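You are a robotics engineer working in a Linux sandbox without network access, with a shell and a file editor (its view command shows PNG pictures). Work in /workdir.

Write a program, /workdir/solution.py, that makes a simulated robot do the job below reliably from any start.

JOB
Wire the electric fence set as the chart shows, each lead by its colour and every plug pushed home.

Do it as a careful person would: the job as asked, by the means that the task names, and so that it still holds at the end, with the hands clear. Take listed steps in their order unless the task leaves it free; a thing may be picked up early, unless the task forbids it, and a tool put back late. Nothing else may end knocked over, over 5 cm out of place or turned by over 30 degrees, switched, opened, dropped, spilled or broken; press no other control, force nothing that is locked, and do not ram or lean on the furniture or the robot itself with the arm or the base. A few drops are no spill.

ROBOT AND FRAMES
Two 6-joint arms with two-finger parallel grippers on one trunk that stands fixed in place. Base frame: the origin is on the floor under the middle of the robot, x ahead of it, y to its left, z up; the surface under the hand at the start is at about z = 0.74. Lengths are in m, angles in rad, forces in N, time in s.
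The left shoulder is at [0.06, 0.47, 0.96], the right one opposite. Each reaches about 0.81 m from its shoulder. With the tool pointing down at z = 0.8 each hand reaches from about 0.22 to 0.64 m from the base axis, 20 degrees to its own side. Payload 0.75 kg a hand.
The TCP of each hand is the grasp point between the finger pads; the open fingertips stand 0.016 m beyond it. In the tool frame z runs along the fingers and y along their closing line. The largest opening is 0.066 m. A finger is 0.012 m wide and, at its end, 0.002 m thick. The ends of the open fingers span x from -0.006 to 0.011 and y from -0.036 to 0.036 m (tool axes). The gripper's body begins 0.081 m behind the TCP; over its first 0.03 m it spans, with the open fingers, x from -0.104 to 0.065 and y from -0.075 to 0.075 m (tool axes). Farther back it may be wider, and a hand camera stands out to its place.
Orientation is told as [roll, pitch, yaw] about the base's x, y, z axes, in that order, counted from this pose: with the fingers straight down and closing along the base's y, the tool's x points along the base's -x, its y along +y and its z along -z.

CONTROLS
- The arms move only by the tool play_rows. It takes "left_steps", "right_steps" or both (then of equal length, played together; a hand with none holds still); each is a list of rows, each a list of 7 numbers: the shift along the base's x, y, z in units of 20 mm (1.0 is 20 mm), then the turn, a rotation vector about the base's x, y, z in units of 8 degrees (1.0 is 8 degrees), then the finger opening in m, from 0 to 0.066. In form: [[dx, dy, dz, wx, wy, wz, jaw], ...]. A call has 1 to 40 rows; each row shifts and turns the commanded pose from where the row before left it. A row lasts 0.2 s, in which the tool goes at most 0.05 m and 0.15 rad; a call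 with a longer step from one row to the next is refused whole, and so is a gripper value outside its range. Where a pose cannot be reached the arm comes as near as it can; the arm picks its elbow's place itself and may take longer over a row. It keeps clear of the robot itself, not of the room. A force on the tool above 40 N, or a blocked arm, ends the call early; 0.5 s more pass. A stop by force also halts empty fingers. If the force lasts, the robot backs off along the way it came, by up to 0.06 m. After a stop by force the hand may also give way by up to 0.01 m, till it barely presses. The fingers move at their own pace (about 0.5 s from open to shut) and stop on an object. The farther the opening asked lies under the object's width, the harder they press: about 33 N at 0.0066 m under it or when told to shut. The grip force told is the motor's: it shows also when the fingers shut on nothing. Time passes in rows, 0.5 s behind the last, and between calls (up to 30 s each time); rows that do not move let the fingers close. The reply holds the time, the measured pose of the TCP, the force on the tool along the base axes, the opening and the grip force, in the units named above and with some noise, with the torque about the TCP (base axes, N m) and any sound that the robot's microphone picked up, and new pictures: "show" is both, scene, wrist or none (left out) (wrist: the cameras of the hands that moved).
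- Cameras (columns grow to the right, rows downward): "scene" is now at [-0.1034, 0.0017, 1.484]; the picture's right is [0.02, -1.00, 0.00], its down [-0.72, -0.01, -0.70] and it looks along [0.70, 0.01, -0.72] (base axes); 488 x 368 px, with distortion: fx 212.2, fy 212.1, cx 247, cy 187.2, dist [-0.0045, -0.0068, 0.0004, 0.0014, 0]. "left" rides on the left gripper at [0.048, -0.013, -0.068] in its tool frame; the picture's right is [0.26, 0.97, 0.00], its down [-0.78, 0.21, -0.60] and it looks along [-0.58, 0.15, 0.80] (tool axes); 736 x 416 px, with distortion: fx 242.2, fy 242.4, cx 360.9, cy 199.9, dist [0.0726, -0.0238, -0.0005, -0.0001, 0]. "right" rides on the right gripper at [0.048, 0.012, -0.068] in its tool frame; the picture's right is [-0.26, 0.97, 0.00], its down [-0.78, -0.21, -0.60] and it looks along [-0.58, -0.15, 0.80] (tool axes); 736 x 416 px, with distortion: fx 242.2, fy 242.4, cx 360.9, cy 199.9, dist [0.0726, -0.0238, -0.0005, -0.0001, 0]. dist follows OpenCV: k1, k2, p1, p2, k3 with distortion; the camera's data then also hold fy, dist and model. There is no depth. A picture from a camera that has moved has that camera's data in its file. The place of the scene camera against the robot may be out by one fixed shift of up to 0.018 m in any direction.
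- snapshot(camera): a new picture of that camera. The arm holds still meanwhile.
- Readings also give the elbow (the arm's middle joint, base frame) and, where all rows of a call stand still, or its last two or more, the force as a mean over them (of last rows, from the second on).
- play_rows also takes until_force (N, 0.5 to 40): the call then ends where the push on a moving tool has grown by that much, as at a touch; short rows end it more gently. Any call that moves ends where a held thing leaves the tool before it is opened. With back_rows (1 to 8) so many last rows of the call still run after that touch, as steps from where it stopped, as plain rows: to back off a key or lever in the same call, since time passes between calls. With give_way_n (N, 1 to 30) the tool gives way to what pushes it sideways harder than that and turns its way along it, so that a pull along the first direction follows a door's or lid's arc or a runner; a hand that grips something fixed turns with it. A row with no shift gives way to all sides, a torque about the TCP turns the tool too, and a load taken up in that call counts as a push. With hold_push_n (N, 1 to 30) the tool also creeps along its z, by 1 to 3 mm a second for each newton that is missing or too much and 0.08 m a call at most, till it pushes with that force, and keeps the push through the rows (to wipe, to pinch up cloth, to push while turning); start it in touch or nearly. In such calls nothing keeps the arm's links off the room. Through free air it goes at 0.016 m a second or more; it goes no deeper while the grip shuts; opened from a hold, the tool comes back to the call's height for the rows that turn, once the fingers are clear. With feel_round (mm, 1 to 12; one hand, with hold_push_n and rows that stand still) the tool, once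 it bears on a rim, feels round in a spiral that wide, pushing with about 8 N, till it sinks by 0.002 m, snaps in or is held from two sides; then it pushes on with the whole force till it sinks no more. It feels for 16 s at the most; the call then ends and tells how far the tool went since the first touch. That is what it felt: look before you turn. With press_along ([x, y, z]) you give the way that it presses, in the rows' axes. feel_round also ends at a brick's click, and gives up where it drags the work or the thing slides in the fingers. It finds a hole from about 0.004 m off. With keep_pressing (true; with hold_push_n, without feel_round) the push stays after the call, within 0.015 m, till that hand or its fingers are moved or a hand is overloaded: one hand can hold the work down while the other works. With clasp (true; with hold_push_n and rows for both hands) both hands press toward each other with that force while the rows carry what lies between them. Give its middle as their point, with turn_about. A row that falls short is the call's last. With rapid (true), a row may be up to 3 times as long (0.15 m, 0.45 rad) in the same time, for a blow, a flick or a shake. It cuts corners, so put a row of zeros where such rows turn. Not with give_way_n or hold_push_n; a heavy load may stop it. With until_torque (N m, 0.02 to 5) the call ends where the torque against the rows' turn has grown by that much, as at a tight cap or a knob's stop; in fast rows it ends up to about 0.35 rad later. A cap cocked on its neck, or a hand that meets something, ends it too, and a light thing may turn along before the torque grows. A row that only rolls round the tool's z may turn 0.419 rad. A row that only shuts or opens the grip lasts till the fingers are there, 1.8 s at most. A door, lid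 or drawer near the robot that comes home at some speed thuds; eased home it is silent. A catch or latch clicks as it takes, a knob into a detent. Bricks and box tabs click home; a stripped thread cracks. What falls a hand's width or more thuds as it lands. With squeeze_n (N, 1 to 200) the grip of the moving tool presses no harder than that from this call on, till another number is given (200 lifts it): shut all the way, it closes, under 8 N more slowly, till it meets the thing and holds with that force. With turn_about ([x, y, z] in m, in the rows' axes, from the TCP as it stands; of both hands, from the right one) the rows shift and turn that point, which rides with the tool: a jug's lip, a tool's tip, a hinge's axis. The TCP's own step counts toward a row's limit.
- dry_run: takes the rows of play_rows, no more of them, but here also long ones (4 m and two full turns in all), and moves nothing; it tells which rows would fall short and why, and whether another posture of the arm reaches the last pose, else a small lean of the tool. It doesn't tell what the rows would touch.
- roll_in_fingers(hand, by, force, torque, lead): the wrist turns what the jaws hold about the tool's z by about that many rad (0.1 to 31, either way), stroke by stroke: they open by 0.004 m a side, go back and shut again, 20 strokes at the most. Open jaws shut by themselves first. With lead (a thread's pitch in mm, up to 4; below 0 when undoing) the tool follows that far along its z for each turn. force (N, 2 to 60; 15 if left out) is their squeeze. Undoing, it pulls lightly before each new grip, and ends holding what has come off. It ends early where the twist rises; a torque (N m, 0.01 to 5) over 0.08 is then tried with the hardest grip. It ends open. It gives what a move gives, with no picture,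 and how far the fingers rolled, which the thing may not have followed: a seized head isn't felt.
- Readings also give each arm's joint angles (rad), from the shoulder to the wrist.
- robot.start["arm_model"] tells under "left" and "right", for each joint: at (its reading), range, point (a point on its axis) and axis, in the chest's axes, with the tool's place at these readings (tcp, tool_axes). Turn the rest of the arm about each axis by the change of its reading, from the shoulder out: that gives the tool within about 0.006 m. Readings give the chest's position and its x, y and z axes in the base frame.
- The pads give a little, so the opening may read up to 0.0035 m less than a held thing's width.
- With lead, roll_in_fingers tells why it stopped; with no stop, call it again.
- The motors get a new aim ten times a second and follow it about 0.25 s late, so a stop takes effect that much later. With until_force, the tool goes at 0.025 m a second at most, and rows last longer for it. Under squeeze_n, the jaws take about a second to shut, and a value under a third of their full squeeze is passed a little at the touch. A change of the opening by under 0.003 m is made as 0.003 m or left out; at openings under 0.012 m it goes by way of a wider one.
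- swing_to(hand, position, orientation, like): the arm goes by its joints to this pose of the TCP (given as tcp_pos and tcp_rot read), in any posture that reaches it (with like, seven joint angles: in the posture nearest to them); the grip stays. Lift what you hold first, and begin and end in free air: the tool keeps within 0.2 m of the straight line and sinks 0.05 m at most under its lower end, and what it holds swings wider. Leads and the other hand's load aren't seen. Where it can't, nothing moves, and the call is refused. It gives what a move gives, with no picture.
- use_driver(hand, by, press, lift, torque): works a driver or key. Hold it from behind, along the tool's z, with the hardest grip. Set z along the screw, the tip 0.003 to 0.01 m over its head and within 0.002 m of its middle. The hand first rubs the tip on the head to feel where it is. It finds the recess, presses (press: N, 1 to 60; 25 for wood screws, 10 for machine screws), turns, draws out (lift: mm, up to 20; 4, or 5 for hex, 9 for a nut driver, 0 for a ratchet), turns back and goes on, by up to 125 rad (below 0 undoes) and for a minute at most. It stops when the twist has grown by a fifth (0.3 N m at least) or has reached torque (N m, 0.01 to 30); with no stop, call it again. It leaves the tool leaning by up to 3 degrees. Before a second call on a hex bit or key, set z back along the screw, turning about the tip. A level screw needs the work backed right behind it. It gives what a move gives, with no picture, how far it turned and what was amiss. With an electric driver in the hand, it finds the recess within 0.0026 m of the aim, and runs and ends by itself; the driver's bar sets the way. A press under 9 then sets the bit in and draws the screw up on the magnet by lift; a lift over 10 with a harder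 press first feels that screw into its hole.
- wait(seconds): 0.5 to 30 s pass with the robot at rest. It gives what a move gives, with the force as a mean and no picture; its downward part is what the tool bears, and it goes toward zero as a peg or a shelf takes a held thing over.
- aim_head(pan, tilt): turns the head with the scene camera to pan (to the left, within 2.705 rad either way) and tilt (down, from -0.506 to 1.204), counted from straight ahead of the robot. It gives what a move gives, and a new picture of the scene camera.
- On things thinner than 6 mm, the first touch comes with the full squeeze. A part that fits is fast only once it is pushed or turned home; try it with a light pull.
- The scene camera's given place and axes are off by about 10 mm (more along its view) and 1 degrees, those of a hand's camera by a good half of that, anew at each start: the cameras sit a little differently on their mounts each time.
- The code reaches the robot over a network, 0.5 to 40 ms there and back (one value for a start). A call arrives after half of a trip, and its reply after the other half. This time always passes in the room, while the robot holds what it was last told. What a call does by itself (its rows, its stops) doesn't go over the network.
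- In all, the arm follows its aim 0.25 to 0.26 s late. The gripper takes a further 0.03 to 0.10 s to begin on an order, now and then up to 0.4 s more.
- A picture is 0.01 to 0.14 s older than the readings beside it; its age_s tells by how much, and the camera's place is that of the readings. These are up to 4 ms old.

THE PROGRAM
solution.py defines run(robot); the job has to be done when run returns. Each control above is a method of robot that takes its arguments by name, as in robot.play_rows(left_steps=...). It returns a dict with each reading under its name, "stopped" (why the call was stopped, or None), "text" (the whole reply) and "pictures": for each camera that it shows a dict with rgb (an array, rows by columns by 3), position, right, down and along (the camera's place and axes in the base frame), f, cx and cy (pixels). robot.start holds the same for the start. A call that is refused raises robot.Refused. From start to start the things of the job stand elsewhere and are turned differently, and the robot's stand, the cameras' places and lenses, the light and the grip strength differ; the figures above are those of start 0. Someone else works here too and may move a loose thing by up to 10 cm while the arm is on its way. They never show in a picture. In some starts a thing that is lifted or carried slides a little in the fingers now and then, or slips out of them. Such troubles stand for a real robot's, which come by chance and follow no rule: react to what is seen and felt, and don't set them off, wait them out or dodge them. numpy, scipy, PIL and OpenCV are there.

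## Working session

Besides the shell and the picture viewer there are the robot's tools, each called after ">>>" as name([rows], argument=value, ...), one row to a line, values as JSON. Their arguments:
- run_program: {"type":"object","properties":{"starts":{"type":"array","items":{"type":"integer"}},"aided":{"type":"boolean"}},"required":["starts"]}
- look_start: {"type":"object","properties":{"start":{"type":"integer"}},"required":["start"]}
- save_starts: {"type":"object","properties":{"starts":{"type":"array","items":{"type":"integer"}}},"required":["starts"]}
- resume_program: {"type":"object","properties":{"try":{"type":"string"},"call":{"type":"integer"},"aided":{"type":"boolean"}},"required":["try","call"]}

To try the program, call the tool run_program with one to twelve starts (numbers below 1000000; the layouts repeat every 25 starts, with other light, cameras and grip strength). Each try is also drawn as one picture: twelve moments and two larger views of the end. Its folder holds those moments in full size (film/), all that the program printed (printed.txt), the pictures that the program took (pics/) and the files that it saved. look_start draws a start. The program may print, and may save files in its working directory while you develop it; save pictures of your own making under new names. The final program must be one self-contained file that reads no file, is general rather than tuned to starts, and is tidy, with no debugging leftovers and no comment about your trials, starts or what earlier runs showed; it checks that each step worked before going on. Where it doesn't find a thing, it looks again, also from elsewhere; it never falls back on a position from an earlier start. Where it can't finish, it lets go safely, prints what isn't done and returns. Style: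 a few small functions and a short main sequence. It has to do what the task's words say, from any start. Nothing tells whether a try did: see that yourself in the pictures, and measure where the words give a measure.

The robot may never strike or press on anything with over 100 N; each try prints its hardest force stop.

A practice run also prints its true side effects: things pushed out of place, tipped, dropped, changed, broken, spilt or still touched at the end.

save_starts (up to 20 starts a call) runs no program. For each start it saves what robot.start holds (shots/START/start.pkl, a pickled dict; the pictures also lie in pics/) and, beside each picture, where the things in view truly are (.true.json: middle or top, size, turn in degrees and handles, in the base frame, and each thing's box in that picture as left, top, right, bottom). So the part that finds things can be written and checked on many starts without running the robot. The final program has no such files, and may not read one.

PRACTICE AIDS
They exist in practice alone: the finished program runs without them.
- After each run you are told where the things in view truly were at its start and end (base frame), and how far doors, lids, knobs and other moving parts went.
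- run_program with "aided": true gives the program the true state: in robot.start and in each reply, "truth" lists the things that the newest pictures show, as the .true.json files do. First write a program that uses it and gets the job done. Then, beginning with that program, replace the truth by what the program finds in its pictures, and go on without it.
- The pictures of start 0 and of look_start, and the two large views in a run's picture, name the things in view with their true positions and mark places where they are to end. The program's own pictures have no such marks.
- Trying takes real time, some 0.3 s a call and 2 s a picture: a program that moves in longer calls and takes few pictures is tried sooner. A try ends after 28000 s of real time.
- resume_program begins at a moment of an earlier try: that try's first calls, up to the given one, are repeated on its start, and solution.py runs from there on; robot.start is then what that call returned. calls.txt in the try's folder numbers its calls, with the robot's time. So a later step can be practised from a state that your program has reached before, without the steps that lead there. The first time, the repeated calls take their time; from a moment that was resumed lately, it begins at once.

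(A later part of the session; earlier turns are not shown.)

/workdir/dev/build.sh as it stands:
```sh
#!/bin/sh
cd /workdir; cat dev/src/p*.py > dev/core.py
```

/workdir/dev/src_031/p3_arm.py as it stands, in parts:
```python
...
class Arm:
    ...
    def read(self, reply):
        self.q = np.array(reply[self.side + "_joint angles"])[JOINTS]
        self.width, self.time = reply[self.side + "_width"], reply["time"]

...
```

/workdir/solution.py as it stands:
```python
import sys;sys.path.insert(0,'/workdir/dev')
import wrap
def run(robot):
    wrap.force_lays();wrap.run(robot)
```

```bash
cd /workdir; sed -n 380,730p dev/core.py
```

```text
        heading = np.sign(np.diff(way, axis=0)) * (np.ptp(way, axis=0) > 0.001)
        aims = way[1:] + self.sag + heading * self.friction
        if load is not None:
            return self.play(aims + load)
        self.play([*aims, aims[-1], goal + self.sag])
        miss = np.clip(goal - self.q, -0.012, 0.012) * np.abs(heading[-1])
        self.sag += 0.4 * miss
        self.friction = np.clip(self.friction + 0.1 * heading[-1] * miss, 0.4 * FRICTION, 1.2 * FRICTION)

    def move(self, target, stride=0.03, load=None):
        self.go(self.goal(target), stride, load)

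    def haul(self, target):
        """Carries a plug in short stages, so that a cord that has caught is felt before it is strained."""
        way = self.path(self.goal(target), 0.012)
        for q in [*way[3:-1:3], way[-1]]:
            self.go(q, 0.015)
            if distance(self.tool(), self.tool(q)) > 0.011:
                raise Trouble("a cord holds the hand back")

    def hop(self, target):
        """Goes to a pose, by way of a safe height unless it is near."""
        step = self.haul if self.jaw == 0 else self.move
        if distance(self.tool(), target) > 0.04:
            for frame in (self.tool(), target):
                raised = pose([0, 0, TRAVEL_Z - frame[2, 3]]) @ frame
                if frame[2, 3] < TRAVEL_Z - 0.015 and self.solve(raised) is not None:
                    step(raised)
        step(target)

    def load(self, point, force):
        """The load for a push at a point. What the waist cannot give comes from pressing outward from it."""
        jacobian = self.chain(self.q)[1]
        levers = jacobian[:3].T + np.cross(jacobian[3:].T, point - self.tool()[:3, 3])
        excess = levers[0] @ force - np.clip(levers[0] @ force, -WAIST_TORQUE, WAIST_TORQUE)
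        return levers @ (force - [0, excess / levers[0, 1], 0]) / STIFFNESS

    def sway(self, target, point, force):
        """Stands in a pose and pushes at a point. The push sways, so that neither the joints nor the work stick."""
        aim, aims = self.goal(target) + self.sag, []
        for last, sway in zip(SWAY, SWAY[1:]):
            heading = np.sign(self.load(point, (sway - last) * [0, 0.3, 1]))
            aims += [aim + self.load(point, force + sway) + heading * self.friction] * 2
        self.play(aims)

    def grip(self, jaw):
        """Eases off any push, then moves the fingers."""
        aim = self.q + self.sag
        with contextlib.suppress(Trouble):
            self.play([aim])
        self.jaw = jaw
        self.play([aim] * 3)

    def is_parked(self):
        return distance(self.tool(), pose([0.33, 0.47 * self.sign, 1.0])) < 0.05

    def park(self):
        """Takes the hand up and to its own side."""
        place = [0.33, 0.47 * self.sign, 1.0]
        if not self.is_parked():
            if self.tool()[2, 3] < 0.94:
                self.hop(pose([0.33, np.clip(self.tool()[1, 3] * self.sign, 0.1, 0.47) * self.sign, 0.96]) @ DOWN)
            self.call("swing_to", hand=self.side, position=place, orientation=[0, 0, 0])
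            self.command = pose(place) @ DOWN


class Board:
    """The pose of the row of devices and both arms' errors, filtered from the sockets that the hands see."""

    def __init__(self, arms, place):
        spread = np.r_[0.02, 0.005, 0.005, [0.045] * 3, [0.003] * 3, [0.002] * 3, [0.008] * 3]
        self.arms, self.state = arms, np.r_[place, 0, np.zeros(30)]
        self.plugs, self.started, self.wired = {colour: [] for colour in CHART}, set(), set()
        self.cover = np.diag(np.r_[0.035, 0.015, 0.01, spread, spread] ** 2)

    def frame(self, state=None):
        x, y, yaw = (self.state if state is None else state)[:3]
        return pose([x, y, SOCKET_Z], [0, 0, yaw])

    def socket(self, name):
        return self.frame() @ pose([0, SOCKETS[name], 0])

    def local(self, frame):
        """A pose's place before and along the row, and its heading."""
        return gap(np.eye(4), np.linalg.inv(self.frame()) @ frame)[[0, 1, 5]]

    def lying(self, x, y, yaw=0.0):
        return self.frame() @ pose([x, y, PLUG_Z - SOCKET_Z], [0, 0, yaw])

    def moved(self, colour, plug, *place):
        """Notes that a plug has left its place on the table, for another one if that is given."""
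        self.plugs[colour] = [*place, *(other for other in self.plugs[colour] if other is not plug)]

    def is_clear(self, tool):
        """Whether the gripper keeps off the devices, and off the plugs in them, in this pose."""
        row, wired = np.arange(-0.46, 0.46, 0.008), [SOCKETS[name] for name in self.wired]
        walls = [(0.06, row, 0.1), (0, row, 0.07), (-0.015, row, -0.04), (-0.022, wired, 0.006), (-0.036, wired, 0.004)]
        solid = np.concatenate([plane(x, ys, np.linspace(-0.05, top, 12)).reshape(-1, 3) for x, ys, top in walls])
        x, y, z = carry(np.linalg.inv(tool) @ self.frame(), solid).T
        fingers = (z < 0.02) & (abs(x - 0.003) < 0.016 - 0.37 * z) & (abs(y) < 0.023 - 0.37 * z)
        rail = (z < -0.066) & (abs(x) < 0.036) & (abs(y) < 0.081)
        housing = (z < -0.075) & (abs(x + 0.02) < 0.09) & (abs(y) < 0.042)
        return not np.any(fingers | rail | housing)

    def span(self, arm):
        first = 3 + 15 * self.arms.index(arm)
        return slice(first, first + 15)

    def predict(self, arm, view):
        """The sockets' pixels in a view, and how they change with the state."""
        def pixels(state):
            camera = arm.tool(view.q, state[self.span(arm)]) @ arm.mount
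            return view.project(carry(self.frame(state), plane(0, list(SOCKETS.values()), 0)), camera)
        now = pixels(self.state)
        return now, np.stack([(pixels(self.state + step) - now) * 1e5 for step in np.eye(33) * 1e-5], -1)

    def update(self, arm, views, scales=(1.0,)):
        """Takes in the rings that the views show; returns the names of their sockets."""
        for view in views:
            view.camera = arm.tool(view.q) @ arm.mount
        rings = [(n, ring) for n, view in enumerate(views) for ring in find_rings(view, self.frame(), scales)]
        joints = np.arange(6) + self.span(arm).start
        self.cover[joints, joints] += 0.001 ** 2
        before, gain, slope = self.state, np.zeros((33, 0)), np.zeros((0, 33))
        for slack in (0.05, 0.01, 0.0):
            pixels, slopes = zip(*[self.predict(arm, view) for view in views])

            def surprise(pairs):
                slope = np.reshape([slopes[n][k] for n, k, _ in pairs], (-1, 33))
                miss = np.ravel([ring - pixels[n][k] for n, k, ring in pairs])
                noise = np.eye(len(miss)) * (0.4 + slack * np.abs(miss).max(initial=0)) ** 2
                return miss + slope @ (self.state - before), slope, slope @ self.cover @ slope.T + noise

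            def cost(pairs):
                miss, _, spread = surprise(pairs)
                return miss @ np.linalg.solve(spread, miss) + np.linalg.slogdet(spread)[1] - 22 * len(pairs)

            guesses = [[]]
            for n, ring in rings:
                near = np.flatnonzero(np.linalg.norm(pixels[n] - ring, axis=1) < 140)
                guesses = sorted(guesses + [guess + [(n, k, ring)] for guess in guesses for k in near], key=cost)[:20]
            miss, slope, spread = surprise(guesses[0])
            gain = self.cover @ slope.T @ np.linalg.inv(spread)
            self.state = before + gain @ miss
        self.cover = self.cover - gain @ slope @ self.cover
        for each in self.arms:
            each.error = self.state[self.span(each)]
        for view in views:
            view.camera = arm.tool(view.q) @ arm.mount
        return [list(SOCKETS)[k] for _, k, _ in guesses[0]]


# ---------------------------------------------------------------- finding

def take_turn(arm, board):
    for other in board.arms:
        if other is not arm:
            other.park()


def nearest_arm(board, along):
    """Gives the turn to the arm on whose side a place along the row is."""
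    arm = max(board.arms, key=lambda arm: arm.sign * (along + board.state[1]) + 0.1 * (not arm.is_parked()))
    take_turn(arm, board)
    return arm


def lookout(arm, board, back, along, height, tilt, yaw=0):
    """Takes the hand to a place in front of the devices, or to one near it, and takes a picture."""
    for outward, steeper in itertools.product((0, 0.05, -0.05, 0.1), (0, 10, -10)):
        target = board.frame() @ pose([-back, along + outward * arm.sign, height - SOCKET_Z], [0, 0, np.radians(yaw)])
        target = target @ leaning(tilt - steeper)
        if arm.reaches(target):
            arm.hop(target)
            return arm.look()
    raise Trouble("no place to look from")


def survey(arm, board):
    """Learns where the arm's fingers show in its camera and where the sockets are; notes the plugs that it sees."""
    def tour(jaw, *places):
        arm.jaw = jaw
        views = [lookout(arm, board, back, along * arm.sign, height, tilt, yaw * arm.sign)
                 for back, along, height, tilt, yaw in places]
        arm.shadows[jaw] = finger_shadow(views)
        return views

    take_turn(arm, board)
    wide = tour(OPEN, (0.17, 0.3, 0.91, 0, 0), (0.15, 0.3, 0.88, 25, 0), (0.15, 0.18, 0.88, 20, 0),
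                (0.15, 0.06, 0.88, 25, 0))
    arm.mount = fit_mount(wide[0], arm.mount, arm.shadows[OPEN])
    if len(board.update(arm, wide, (0.75, 0.87, 1, 1.15, 1.33))) < 5:
        raise Trouble("the sockets were not found")
    tour(HELD, (0.17, 0.06, 0.865, 0, 0), (0.17, 0.12, 0.865, 0, 0))
    narrow = tour(NARROW, (0.08, 0.06, 0.865, 20, 40), (0.16, 0.18, 0.9, 0, 0), (0.08, 0.3, 0.865, 20, -45))
    board.update(arm, narrow)
    for view, colour in itertools.product(wide + narrow, CHART):
        shadow = arm.shadows[OPEN if view in wide else NARROW]
        board.plugs[colour] = distinct(board.plugs[colour] + find_plugs(view, colour, board.frame(), shadow))


def search(board, colour, names, yaw, least):
    """Looks over the table, first where it last saw them, till it has seen a loose plug for each named socket."""
    hints = [board.local(plug)[:2] for plug in board.plugs[colour]]
    middle = np.mean(hints or [[-0.1, SOCKETS[names[0]]]], 0)
    grid = sorted(itertools.product((-0.07, -0.17), np.arange(-0.48, 0.5, 0.12)),
                  key=lambda place: np.linalg.norm(place - middle))
    plugs = []
    for x, y in hints + grid:
        if len(plugs) < len(names) and all(distance(plug, board.lying(x, y)) > 0.02 for plug in plugs):
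            with contextlib.suppress(Trouble):
                arm = nearest_arm(board, y)
                view = lookout(arm, board, 0.03 - x, y, 0.91, 15, yaw)
                board.update(arm, [view])
                plugs = distinct(plugs + find_plugs(view, colour, board.frame(), arm.shadows[NARROW], least))
    if not plugs:
        raise Trouble("no loose plug was found")
    unseen = sorted(board.plugs[colour], key=lambda old: -min(distance(old, plug) for plug in plugs))
    board.plugs[colour] = (plugs + unseen)[:max(len(plugs), len(names))]
    return plugs


# ---------------------------------------------------------------- choosing

def can_grip(arm, board, tool):
    """Whether the arm gets to a grip, clear of the devices, with its forearm off the trunk and roll to spare."""
    if not (board.is_clear(tool) and arm.reaches(tool, tool @ HOVER)):
        return False
    _, _, elbow, _, _, roll = arm.goal(tool)
    return elbow < 2.6 and abs(roll) < 2.75


def approach(arm, socket, grip):
    """The socket's pose, rolled so that the arm reaches it with a well bent elbow; None if there is none."""
    choices = []
    for roll in np.radians([0, 15, -15, 30, -30]):
        rolled = socket @ pose(turn=[roll, 0, 0])
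        if arm.reaches(*[rolled @ pose([x, 0, 0]) @ grip for x in (-0.01, -0.095)]):
            elbow = arm.goal(rolled @ pose([-BODY / 2, 0, 0]) @ grip)[2]
            if elbow > 0.95:
                choices.append((min(elbow, 1.25) - 0.2 * abs(roll), rolled))
    return max(choices, key=lambda choice: choice[0])[1] if choices else None


def pairings(board, colour, plugs, names):
    """The pairs of a plug and a socket, first those that leave the lead's other plug at rest and near its socket."""
    def cost(pair):
        start, end = board.local(pair[0])[1], SOCKETS[pair[1]]
        total = abs(end - start)
        for other in [board.local(plug)[1] for plug in board.plugs[colour][:2] if plug is not pair[0]]:
            left = sum(abs(SOCKETS[name] - other) for name in names if name != pair[1])
            total += 2 * max(0, 0.08 - np.sign(start - other) * (end - other)) + 0.3 * left + 3 * max(0, left - 0.4)
        return total

    return sorted(itertools.product(plugs[:len(names)], names), key=cost)


def direct_grip(arm, board, plug, name, along):
    """A grip that takes a plug from where it lies into a socket, or None."""
    for tilt in (30, 35, 25):
        grip = pose([along, 0, GRIP_Z]) @ leaning(tilt)
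        if can_grip(arm, board, plug @ grip) and approach(arm, board.socket(name), grip) is not None:
            return grip
    return None


def choose(board, colour, plugs, names, along):
    """A plug and its socket, with an arm and a grip that take it straight there if there are such."""
    pairs = pairings(board, colour, plugs, names)
    for plug, name in pairs[:2]:
        for arm in sorted(board.arms, key=lambda arm: -arm.sign * board.socket(name)[1, 3]):
            grip = direct_grip(arm, board, plug, name, along)
            if grip is not None:
                return plug, name, arm, grip
    return *pairs[0], None, None


def free_places(board, plug, name):
    """Places to lay a plug at on the way to its socket, first those that are easy to take it from and clear."""
    _, y, yaw = board.local(plug)
    arm = max(board.arms, key=lambda arm: arm.sign * board.socket(name)[1, 3])
    grips = [pose([-0.006, 0, GRIP_Z], [0, 0, skew]) @ leaning(30) for skew in (-0.15, 0, 0.15)]
    others = [other @ pose([back, 0, 0]) for plugs in board.plugs.values() for other in plugs if other is not plug
              for back in (0, -0.04)]

    def drawbacks(place):
        return (sum(not can_grip(arm, board, place @ grip) for grip in grips),
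                any(distance(place, other) < 0.035 for other in others))

    alongs = SOCKETS[name] + np.array([0, 0.2, 0.4, 0.6, 0.8]) * (y - SOCKETS[name])
    choices = itertools.product((0, 0.4 * yaw, 0.7 * yaw, 0.35, -0.35, 0.7, -0.7), alongs, (-0.11, -0.09))
    return sorted([board.lying(back, along, turn) for turn, along, back in choices], key=drawbacks)


def clearance(board, colour, along):
    """How far a place along the row is from the loose leads of other colours; negative between their plugs."""
    spans = [[board.local(plug)[1] for plug in plugs] for other, plugs in board.plugs.items() if other != colour]
    return min([max(min(span) - along, along - max(span)) for span in spans if span] + [0.04])


def detour(board, plug, places, lap):
    """An arm and a grip that take a plug to one of the places, and that place; the grip differs from lap to lap."""
    skews, turns = np.roll((0, 25, -25, 40, -40), -(lap // 2)), np.roll((0, 180), lap)
    grips = itertools.product(skews, (-0.006, -0.018), (0, 20, -20), turns, (15, 30, 0))
    for (skew, along, roll, turn, tilt), arm in itertools.product(grips, board.arms):
        grip = pose([along, 0, GRIP_Z + 0.002 * bool(roll)], [0, 0, np.radians(turn + skew)]) @ leaning(tilt, roll)
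        if can_grip(arm, board, plug @ grip):
            for place in places:
                if can_grip(arm, board, place @ grip):
                    return arm, grip, place
    raise Trouble("the plug lies out of reach")


# ---------------------------------------------------------------- handling

def hover(arm, board, colour, plug, grip):
    """Takes the open hand over a plug; returns the plug's pose as seen from there."""
    take_turn(arm, board)
    for _ in range(4):
        expected = plug
        arm.hop(plug @ grip @ HOVER)
        seen = find_plugs(arm.look(), colour, board.frame(), arm.shadows[NARROW])
        plug = min(seen, key=lambda each: distance(each, expected), default=None)
        if plug is None or distance(plug, expected) > 0.03 or abs(gap(plug, expected)[5]) > 0.8:
            raise Trouble("the plug is not where it was")
        if distance(plug, expected) < 0.008 and abs(gap(plug, expected)[5]) < 0.15:
            break
    return plug


def pick_up(arm, tool, lift=0.035):
    """Comes down with shut fingers, opens them just over the plug to sweep other cords aside, and takes it."""
    arm.jaw = SHUT
    for height in (0.03, 0.018, 0.016, 0.015):
        arm.move(pose([0, 0, height]) @ tool, 0.015)
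        if height < 0.02 and abs((np.linalg.inv(tool) @ arm.tool())[1, 3]) < 0.0012:
            break
    grasp(arm, tool)
    arm.haul(pose([0, 0, lift]) @ tool)


def grasp(arm, tool):
    arm.grip(SNUG)
    arm.move(tool, 0.005, load=0)
    if arm.tool()[2, 3] - tool[2, 3] > 0.005:
        raise Trouble("something is in the way of the fingers")
    arm.grip(0.0)
    if not is_holding(arm):
        arm.grip(SNUG)
        raise Trouble("the fingers did not close on the plug")
```

```bash
cd /workdir; sed -n 730,1066p dev/core.py
```

```text
def is_holding(arm):
    return arm.jaw == 0 and 0.0015 < arm.width < 0.018


def let_go(arm):
    arm.grip(NARROW)
    arm.move(pose([-0.012, 0, 0.045]) @ arm.tool(), 0.015)


def recover(arm, board):
    """After a step that failed: lowers what the hand holds to the table and opens the hand."""
    with contextlib.suppress(Trouble):
        if is_holding(arm):
            tool = pose([min(0, -0.08 - board.local(arm.tool())[0]), 0, 0]) @ arm.tool()
            arm.move(tool, 0.015)
            arm.move(pose([0, 0, PLUG_Z + GRIP_Z + 0.004 - tool[2, 3]]) @ tool, 0.015)
    with contextlib.suppress(Trouble):
        if arm.jaw != NARROW:
            let_go(arm)


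def measure_hold(arm, board, colour, name, grip):
    """The tool's pose from the held plug, by two pictures of the plug against the table."""
    views = [lookout(arm, board, 0.125, SOCKETS[name] + side, 0.832, 5) for side in (0.015, -0.015)]
    scores = [np.maximum(colour_score(view, colour), cv2.erode(colour_score(view, "grey"), None)) for view in views]
    score = without_cords(np.maximum(np.minimum(*scores), np.sign(arm.shadows[HELD]))) * (arm.shadows[HELD] < 0)
    tool = arm.tool(views[1].q)
    plug = expected = tool @ np.linalg.inv(grip)
    for _ in range(2):
        plug, contrast = fit_plug(views[1], score, plug, [0.003, 0.0007, 0.0015, 0, 0.12, 0], 15)
    if -0.08 < gap(np.eye(4), np.linalg.inv(expected) @ plug)[4] < 0.165:  # Then it is pitched as it was taken.
        plug, contrast = fit_plug(views[1], score, expected, [0.003, 0.0007, 0.0015, 0, 0.03, 0], 15)
    if contrast < 0.5 or not is_holding(arm):
        raise Trouble("the plug is not square in the fingers")
    return np.linalg.inv(plug) @ tool


def is_sound(grip):
    """Whether a grip is firm and lets the pin go in before the fingers meet the device."""
    return -0.012 < grip[0, 3] < 0.003 and grip[2, 3] < 0.017 and 23 < np.degrees(np.arcsin(grip[0, 2])) < 53


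# ---------------------------------------------------------------- plugging in
# Here a hold is the tool's pose from the tip of the plug's pin.

def tip_at(arm, socket, hold):
    return (np.linalg.inv(socket) @ arm.tool() @ np.linalg.inv(hold))[:3, 3]


def press(arm, spot, hold, force):
    """Presses on along a socket's axis from the depth at which the pin is; returns where its tip is then."""
    deep = tip_at(arm, spot, hold)[0] + 0.002 * np.sign(force)
    with contextlib.suppress(Trouble):
        arm.move(spot @ pose([deep, 0, 0]) @ hold, 0.001, arm.load(spot[:3, 3], force * spot[:3, 0]))
    return tip_at(arm, spot, hold)


def wiggle(arm, spot, hold, force):
    """Presses at the depth at which the pin is, swaying; returns where its tip is then."""
    with contextlib.suppress(Trouble):
        arm.sway(spot @ pose([tip_at(arm, spot, hold)[0], 0, 0]) @ hold, spot[:3, 3], force * spot[:3, 0])
    return tip_at(arm, spot, hold)


def set_on(arm, spot, hold):
    """Lines the pin up with a spot of the face and sets it on it."""
    for deep in (-0.012, -0.008, -0.006, -0.005, -0.004):
        arm.move(spot @ pose([deep, 0, 0]) @ hold, 0.015)
        if deep > -0.01 and np.linalg.norm(tip_at(arm, spot, hold)[1:]) < 0.001:
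            break
    arm.move(spot @ pose([0.0005, 0, 0]) @ hold, 0.003, load=0)


def feel_hold(arm, socket, hold):
    """Mends the hold by a touch below the socket; the pictures leave it unsure along their line of sight."""
    spot = socket @ pose([0, 0, -0.011])
    set_on(arm, spot, hold)
    depths = [press(arm, spot, hold, 2)[0] for _ in range(2)]
    while len(depths) < 5 and depths[-1] - depths[-2] > 0.001:
        depths.append(press(arm, spot, hold, 2)[0])
    sight = [-0.02, 0, 0] - (hold @ arm.mount)[:3, 3]
    return pose(np.r_[depths[-1], 0.6 * depths[-1] * sight[1:] / sight[0]]) @ hold


def start_pin(arm, spot, hold):
    """Tries the pin at a spot and lets the socket's funnel guide it; returns the bore's pose, or None."""
    set_on(arm, spot, hold)
    for force, least in ((4, -0.005), (6, 0.0008), (7, 0.0012), (8, 0.0015), (9, 0.0035)):
        tip = wiggle(arm, spot, hold, force)
        if tip[0] > 0.0035 and np.linalg.norm(tip[1:]) > 0.006:
            raise Trouble("the plug has turned in the fingers")
        if tip[0] > 0.0035:
            return spot @ pose(tip * [0, 1, 1])
        if tip[0] < least:
            break
        if tip[0] > 0.001:
            spot = spot @ pose(tip * [0, 0.6, 0.6])
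    return None


def push_home(arm, bore, hold, pin, strongest, rock=0):
    """Pushes a started plug harder and harder, rocking it by some degrees; tells whether it snapped home."""
    tip = tip_at(arm, bore, hold)
    rocks = itertools.cycle(np.radians(rock) * np.array([[0, 0, 0], [0, -1, 0], [0, 0, 1], [0, 0, -1], [0, 1, 0]]))
    for force, turn in zip(range(6, strongest + 1, 2), rocks):
        if "snap" not in arm.heard and tip[0] < pin + 0.003 and is_holding(arm):
            press(arm, bore @ pose(tip * [0, 1, 1], turn), hold, force)
            tip = tip_at(arm, bore, hold)
    press(arm, bore @ pose(tip * [0, 1, 1]), hold, 0)
    return "snap" in arm.heard


def seat(arm, bore, hold, pin, deep):
    """Grips a started plug afresh, more fully, and pushes it home. One that will not go is drawn out."""
    hold = pose([-BODY / 2 - pin - 0.006, 0, 0.009] - hold[:3, 3]) @ hold
    for strongest, rock in ((18, 0), (22, 2), (26, 1.5)):
        grasp(arm, bore @ pose([np.clip(deep, 0.004, pin - 0.004), 0, 0]) @ hold)
        if push_home(arm, bore, hold, pin, strongest, rock):
            return True
        deep = tip_at(arm, bore, hold)[0]
    for force in range(2, 16, 2):
        if tip_at(arm, bore, hold)[0] > 0:
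            press(arm, bore, hold, -force)
    return False


def plug_in(arm, board, colour, name, grip):
    """Takes the held plug to a socket and pushes it home; tells whether that worked."""
    pin, socket = PINS[colour], approach(arm, board.socket(name), grip)
    if socket is None:
        return False
    roll, hold = np.linalg.inv(board.socket(name)) @ socket, pose([-BODY / 2 - pin, 0, 0]) @ grip
    for side in (0.03, -0.03):
        place = board.socket(name) @ pose([-0.018, side, 0.045]) @ roll @ hold
        if arm.reaches(place):
            arm.haul(place)
            board.update(arm, [arm.look()])
    socket = board.socket(name) @ pose([0, 0, 0.0012]) @ roll
    arm.haul(socket @ pose([-0.018, 0, 0]) @ hold)
    hold, arm.heard = feel_hold(arm, socket, hold), ""
    board.started.add(name)
    for sideways, up in ((0, 0), (0, -3), (0, 3), (3, 0), (-3, 0)):
        bore = start_pin(arm, socket @ pose([0, sideways / 1000, up / 1000]), hold)
        if bore is not None:
            strongest = 14 if hold[0, 3] + BODY / 2 + pin < -0.001 else 8
            if push_home(arm, bore, hold, pin, strongest) or seat(arm, bore, hold, pin, tip_at(arm, bore, hold)[0]):
                return True
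            break
    arm.haul(socket @ pose([-0.02, 0, 0]) @ hold)
    board.started.remove(name)
    return False


# ---------------------------------------------------------------- the job

def deliver(arm, board, colour, name, plug, grip):
    """Takes a plug into its socket. Where that fails, it sets the plug down near the socket and mends its grip."""
    place = next((place for place in free_places(board, plug, name) if can_grip(arm, board, place @ grip)), plug)
    pick_up(arm, hover(arm, board, colour, plug, grip) @ grip)
    board.moved(colour, plug, place)
    tool = place @ grip
    for _ in range(3):
        held = measure_hold(arm, board, colour, name, grip)
        if is_sound(held) and plug_in(arm, board, colour, name, held):
            board.wired.add(name)
            board.moved(colour, place)
            return let_go(arm)
        arm.hop(pose([0, 0, 0.002]) @ tool)
        lying = tool @ np.linalg.inv(held)
        if lying[2, 0] > 0:  # A raised pin sinks back to the table, whereas the cord may keep a raised tail up.
            lying = board.lying(*board.local(lying))
        grip = direct_grip(arm, board, lying, name, -0.006)
        if grip is None:
            break
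        tool = lying @ grip
        tool[2, 3] = max(tool[2, 3], PLUG_Z + GRIP_Z)
        grasp(arm, tool)
    raise Trouble("the plug would not go in")


def finish(board, colour, name):
    """Goes back to a socket where a plug may have been left part way in, and pushes that home."""
    arm, grip = nearest_arm(board, SOCKETS[name]), pose([-0.006, 0, 0.009]) @ leaning(30)
    board.started.remove(name)
    if name not in board.update(arm, [lookout(arm, board, 0.07, SOCKETS[name], 0.9, 20)]):
        bore, hold = approach(arm, board.socket(name), grip), pose([-BODY / 2 - PINS[colour], 0, 0]) @ grip
        if bore is None:
            raise Trouble("the socket is out of reach")
        for height in (0.045, 0.02):
            arm.move(bore @ pose([0.004, 0, height]) @ hold, 0.015)
        arm.heard = ""
        board.started.add(name)
        if not seat(arm, bore, hold, PINS[colour], 0.004):
            raise Trouble("the plug would not go home")
        board.wired.add(name)
        let_go(arm)


def lay(board, colour, plug, places, lap=0):
    """Takes a plug to one of the places."""
    arm, grip, place = detour(board, plug, places, lap)
    pick_up(arm, hover(arm, board, colour, plug, grip) @ grip)
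    board.moved(colour, plug, place)
    arm.hop(pose([0, 0, 0.004]) @ place @ grip)
    let_go(arm)


def lay_aside(board, colour, name):
    """Takes a socket's plug out from between those of another lead, which would else get wound round its cord."""
    along = max(SOCKETS[name] + np.arange(0, 0.06, 0.005), key=lambda y: clearance(board, colour, y))
    if len(board.plugs[colour]) > 1 and clearance(board, colour, along) > 0.03:
        plug = min(board.plugs[colour], key=lambda plug: abs(board.local(plug)[1] - SOCKETS[name]))
        if clearance(board, colour, board.local(plug)[1]) < 0.015:
            lay(board, colour, plug, [board.lying(-0.09, along)])


def pull_cord(arm, board, start, spots, lap):
    """Grips a cord at one of the spots and draws it away from its start; returns the shift, or None."""
    swerves = np.roll((0, 0.9, -0.9), -(lap // 3))
    for length, spot, swerve, turn in itertools.product((0.075, 0.045), spots, swerves, (0, np.pi)):
        tool, back = spot @ pose([0, 0, 0.014], [0, 0, turn]) @ DOWN, board.local(spot)[0]
        way = carry(pose(turn=[0, 0, swerve]), gap(start, spot)[:3]) * length / distance(start, spot)
        way = pose([np.clip(back + way[0], -0.23, -0.08) - back, way[1], 0])
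        if distance(tool, way @ tool) > 0.04 and can_grip(arm, board, tool) and can_grip(arm, board, way @ tool):
            arm.hop(tool @ HOVER)
            pick_up(arm, tool, 0.01)
            arm.haul(pose([0, 0, 0.01]) @ way @ tool)
            let_go(arm)
            return way
    return None


def tug(board, colour, plug, lap):
    """Draws a plug out from under other things by a free stretch of its cord, a farther one from lap to lap."""
    start = plug @ pose([-0.024, 0, -0.004])
    for stretch in range(3):
        x, y, _ = board.local(start @ pose([-0.036, 0, 0]))
        arm = nearest_arm(board, y)
        spots, end = follow_cord(lookout(arm, board, 0.02 - x, y, 0.91, 0), colour, start, arm.shadows[NARROW])
        way = pull_cord(arm, board, start, spots, lap) if stretch >= lap % 3 else None
        if way is not None:
            return board.moved(colour, plug, way @ plug)
        start = end
    raise Trouble("no free stretch of the cord is in reach")


def advance(board, colour, names, attempt):
    """Tries to get a plug of a lead into one of the named sockets.

    Attempts go in laps of three, each a little different: two take the plug, the third only frees it."""
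    lap, step = divmod(attempt, 3)
    if step < 2 and board.started.intersection(names):
        return finish(board, colour, min(board.started.intersection(names)))
    for _ in range(3):
        plugs = search(board, colour, names, (0, 25, -25)[lap * step % 3], 0.85 if lap and step == 2 else 1.1)
        if lap > 1:
            plugs = [plugs[lap % len(plugs)]]
        along = (-0.006, -0.009, -0.006, -0.006, -0.003)[attempt % 5]
        plug, name, arm, grip = choose(board, colour, plugs, names, along)
        if step == 2:
            return tug(board, colour, plug, lap)
        if grip is not None:
            return deliver(arm, board, colour, name, plug, grip)
        lay(board, colour, plug, free_places(board, plug, name), lap)


def safely(step, board, colour, *arguments):
    """Does a step on a lead; where it fails, says why and frees the hands."""
    try:
        step(board, colour, *arguments)
    except Trouble as trouble:
        print(f"{colour} lead: {trouble}")
        for arm in board.arms:
            recover(arm, board)


def wire(board, colour):
    """Puts the plugs of a lead into their sockets."""
    attempt = 0
    while attempt < 15 and max(arm.time for arm in board.arms) < TIME_LIMIT:
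        names = [name for name in CHART[colour] if name not in board.wired]
        if not names:
            break
        safely(advance, board, colour, names, attempt)
        attempt = attempt + 1 if board.wired.isdisjoint(names) else 0


def inspect(board):
    """Looks along the row: a socket whose ring shows has lost its plug."""
    for along in (-0.36, -0.2, -0.03, 0.11, 0.3):
        with contextlib.suppress(Trouble):
            arm = nearest_arm(board, along)
            board.wired -= set(board.update(arm, [lookout(arm, board, 0.07, along, 0.9, 20)]))


def withdraw(arms):
    for arm in arms * 2:
        with contextlib.suppress(Trouble):
            arm.park()


def find_board(robot, arms):
    """Finds the row of devices with the head's camera and surveys it with both hands' cameras."""
    for pan, tilt in ((0.0, 0.85), (-0.25, 0.7), (0.1, 1.0)):
        withdraw(arms)
        place = locate_board(View(robot.aim_head(pan=pan, tilt=tilt)["pictures"]["scene"]))
        with contextlib.suppress(Trouble):
            if place is not None:
                board = Board(arms, place)
                for arm in arms[::-1]:
                    survey(arm, board)
                return board
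    return None


def wire_all(board):
    """Clears the long green lead off the others, wires all in the chart's order, and makes good what is amiss."""
    for name in CHART["green"] * 2:
        safely(lay_aside, board, "green", name)
    for _ in range(2):
        if len(board.wired) < len(SOCKETS):
            for colour in CHART:
                wire(board, colour)
            inspect(board)
    return board.wired


def run(robot):
    arms = [Arm(robot, "left"), Arm(robot, "right")]
    board = find_board(robot, arms)
    wired = wire_all(board) if board else set()
    withdraw(arms)
    for colour, names in CHART.items():
        for name in set(names) - wired:
            print(f"Not done: the {colour} lead is not in {name}.")
```

```bash
cd /workdir; sh dev/build.sh; cp dev/core.py solution.py; python3 -c "import ast;ast.parse(open('solution.py').read());print('ok')"; grep -n "open(\|import dev\|sys.path\|pickle" solution.py
```

```text
ok
```

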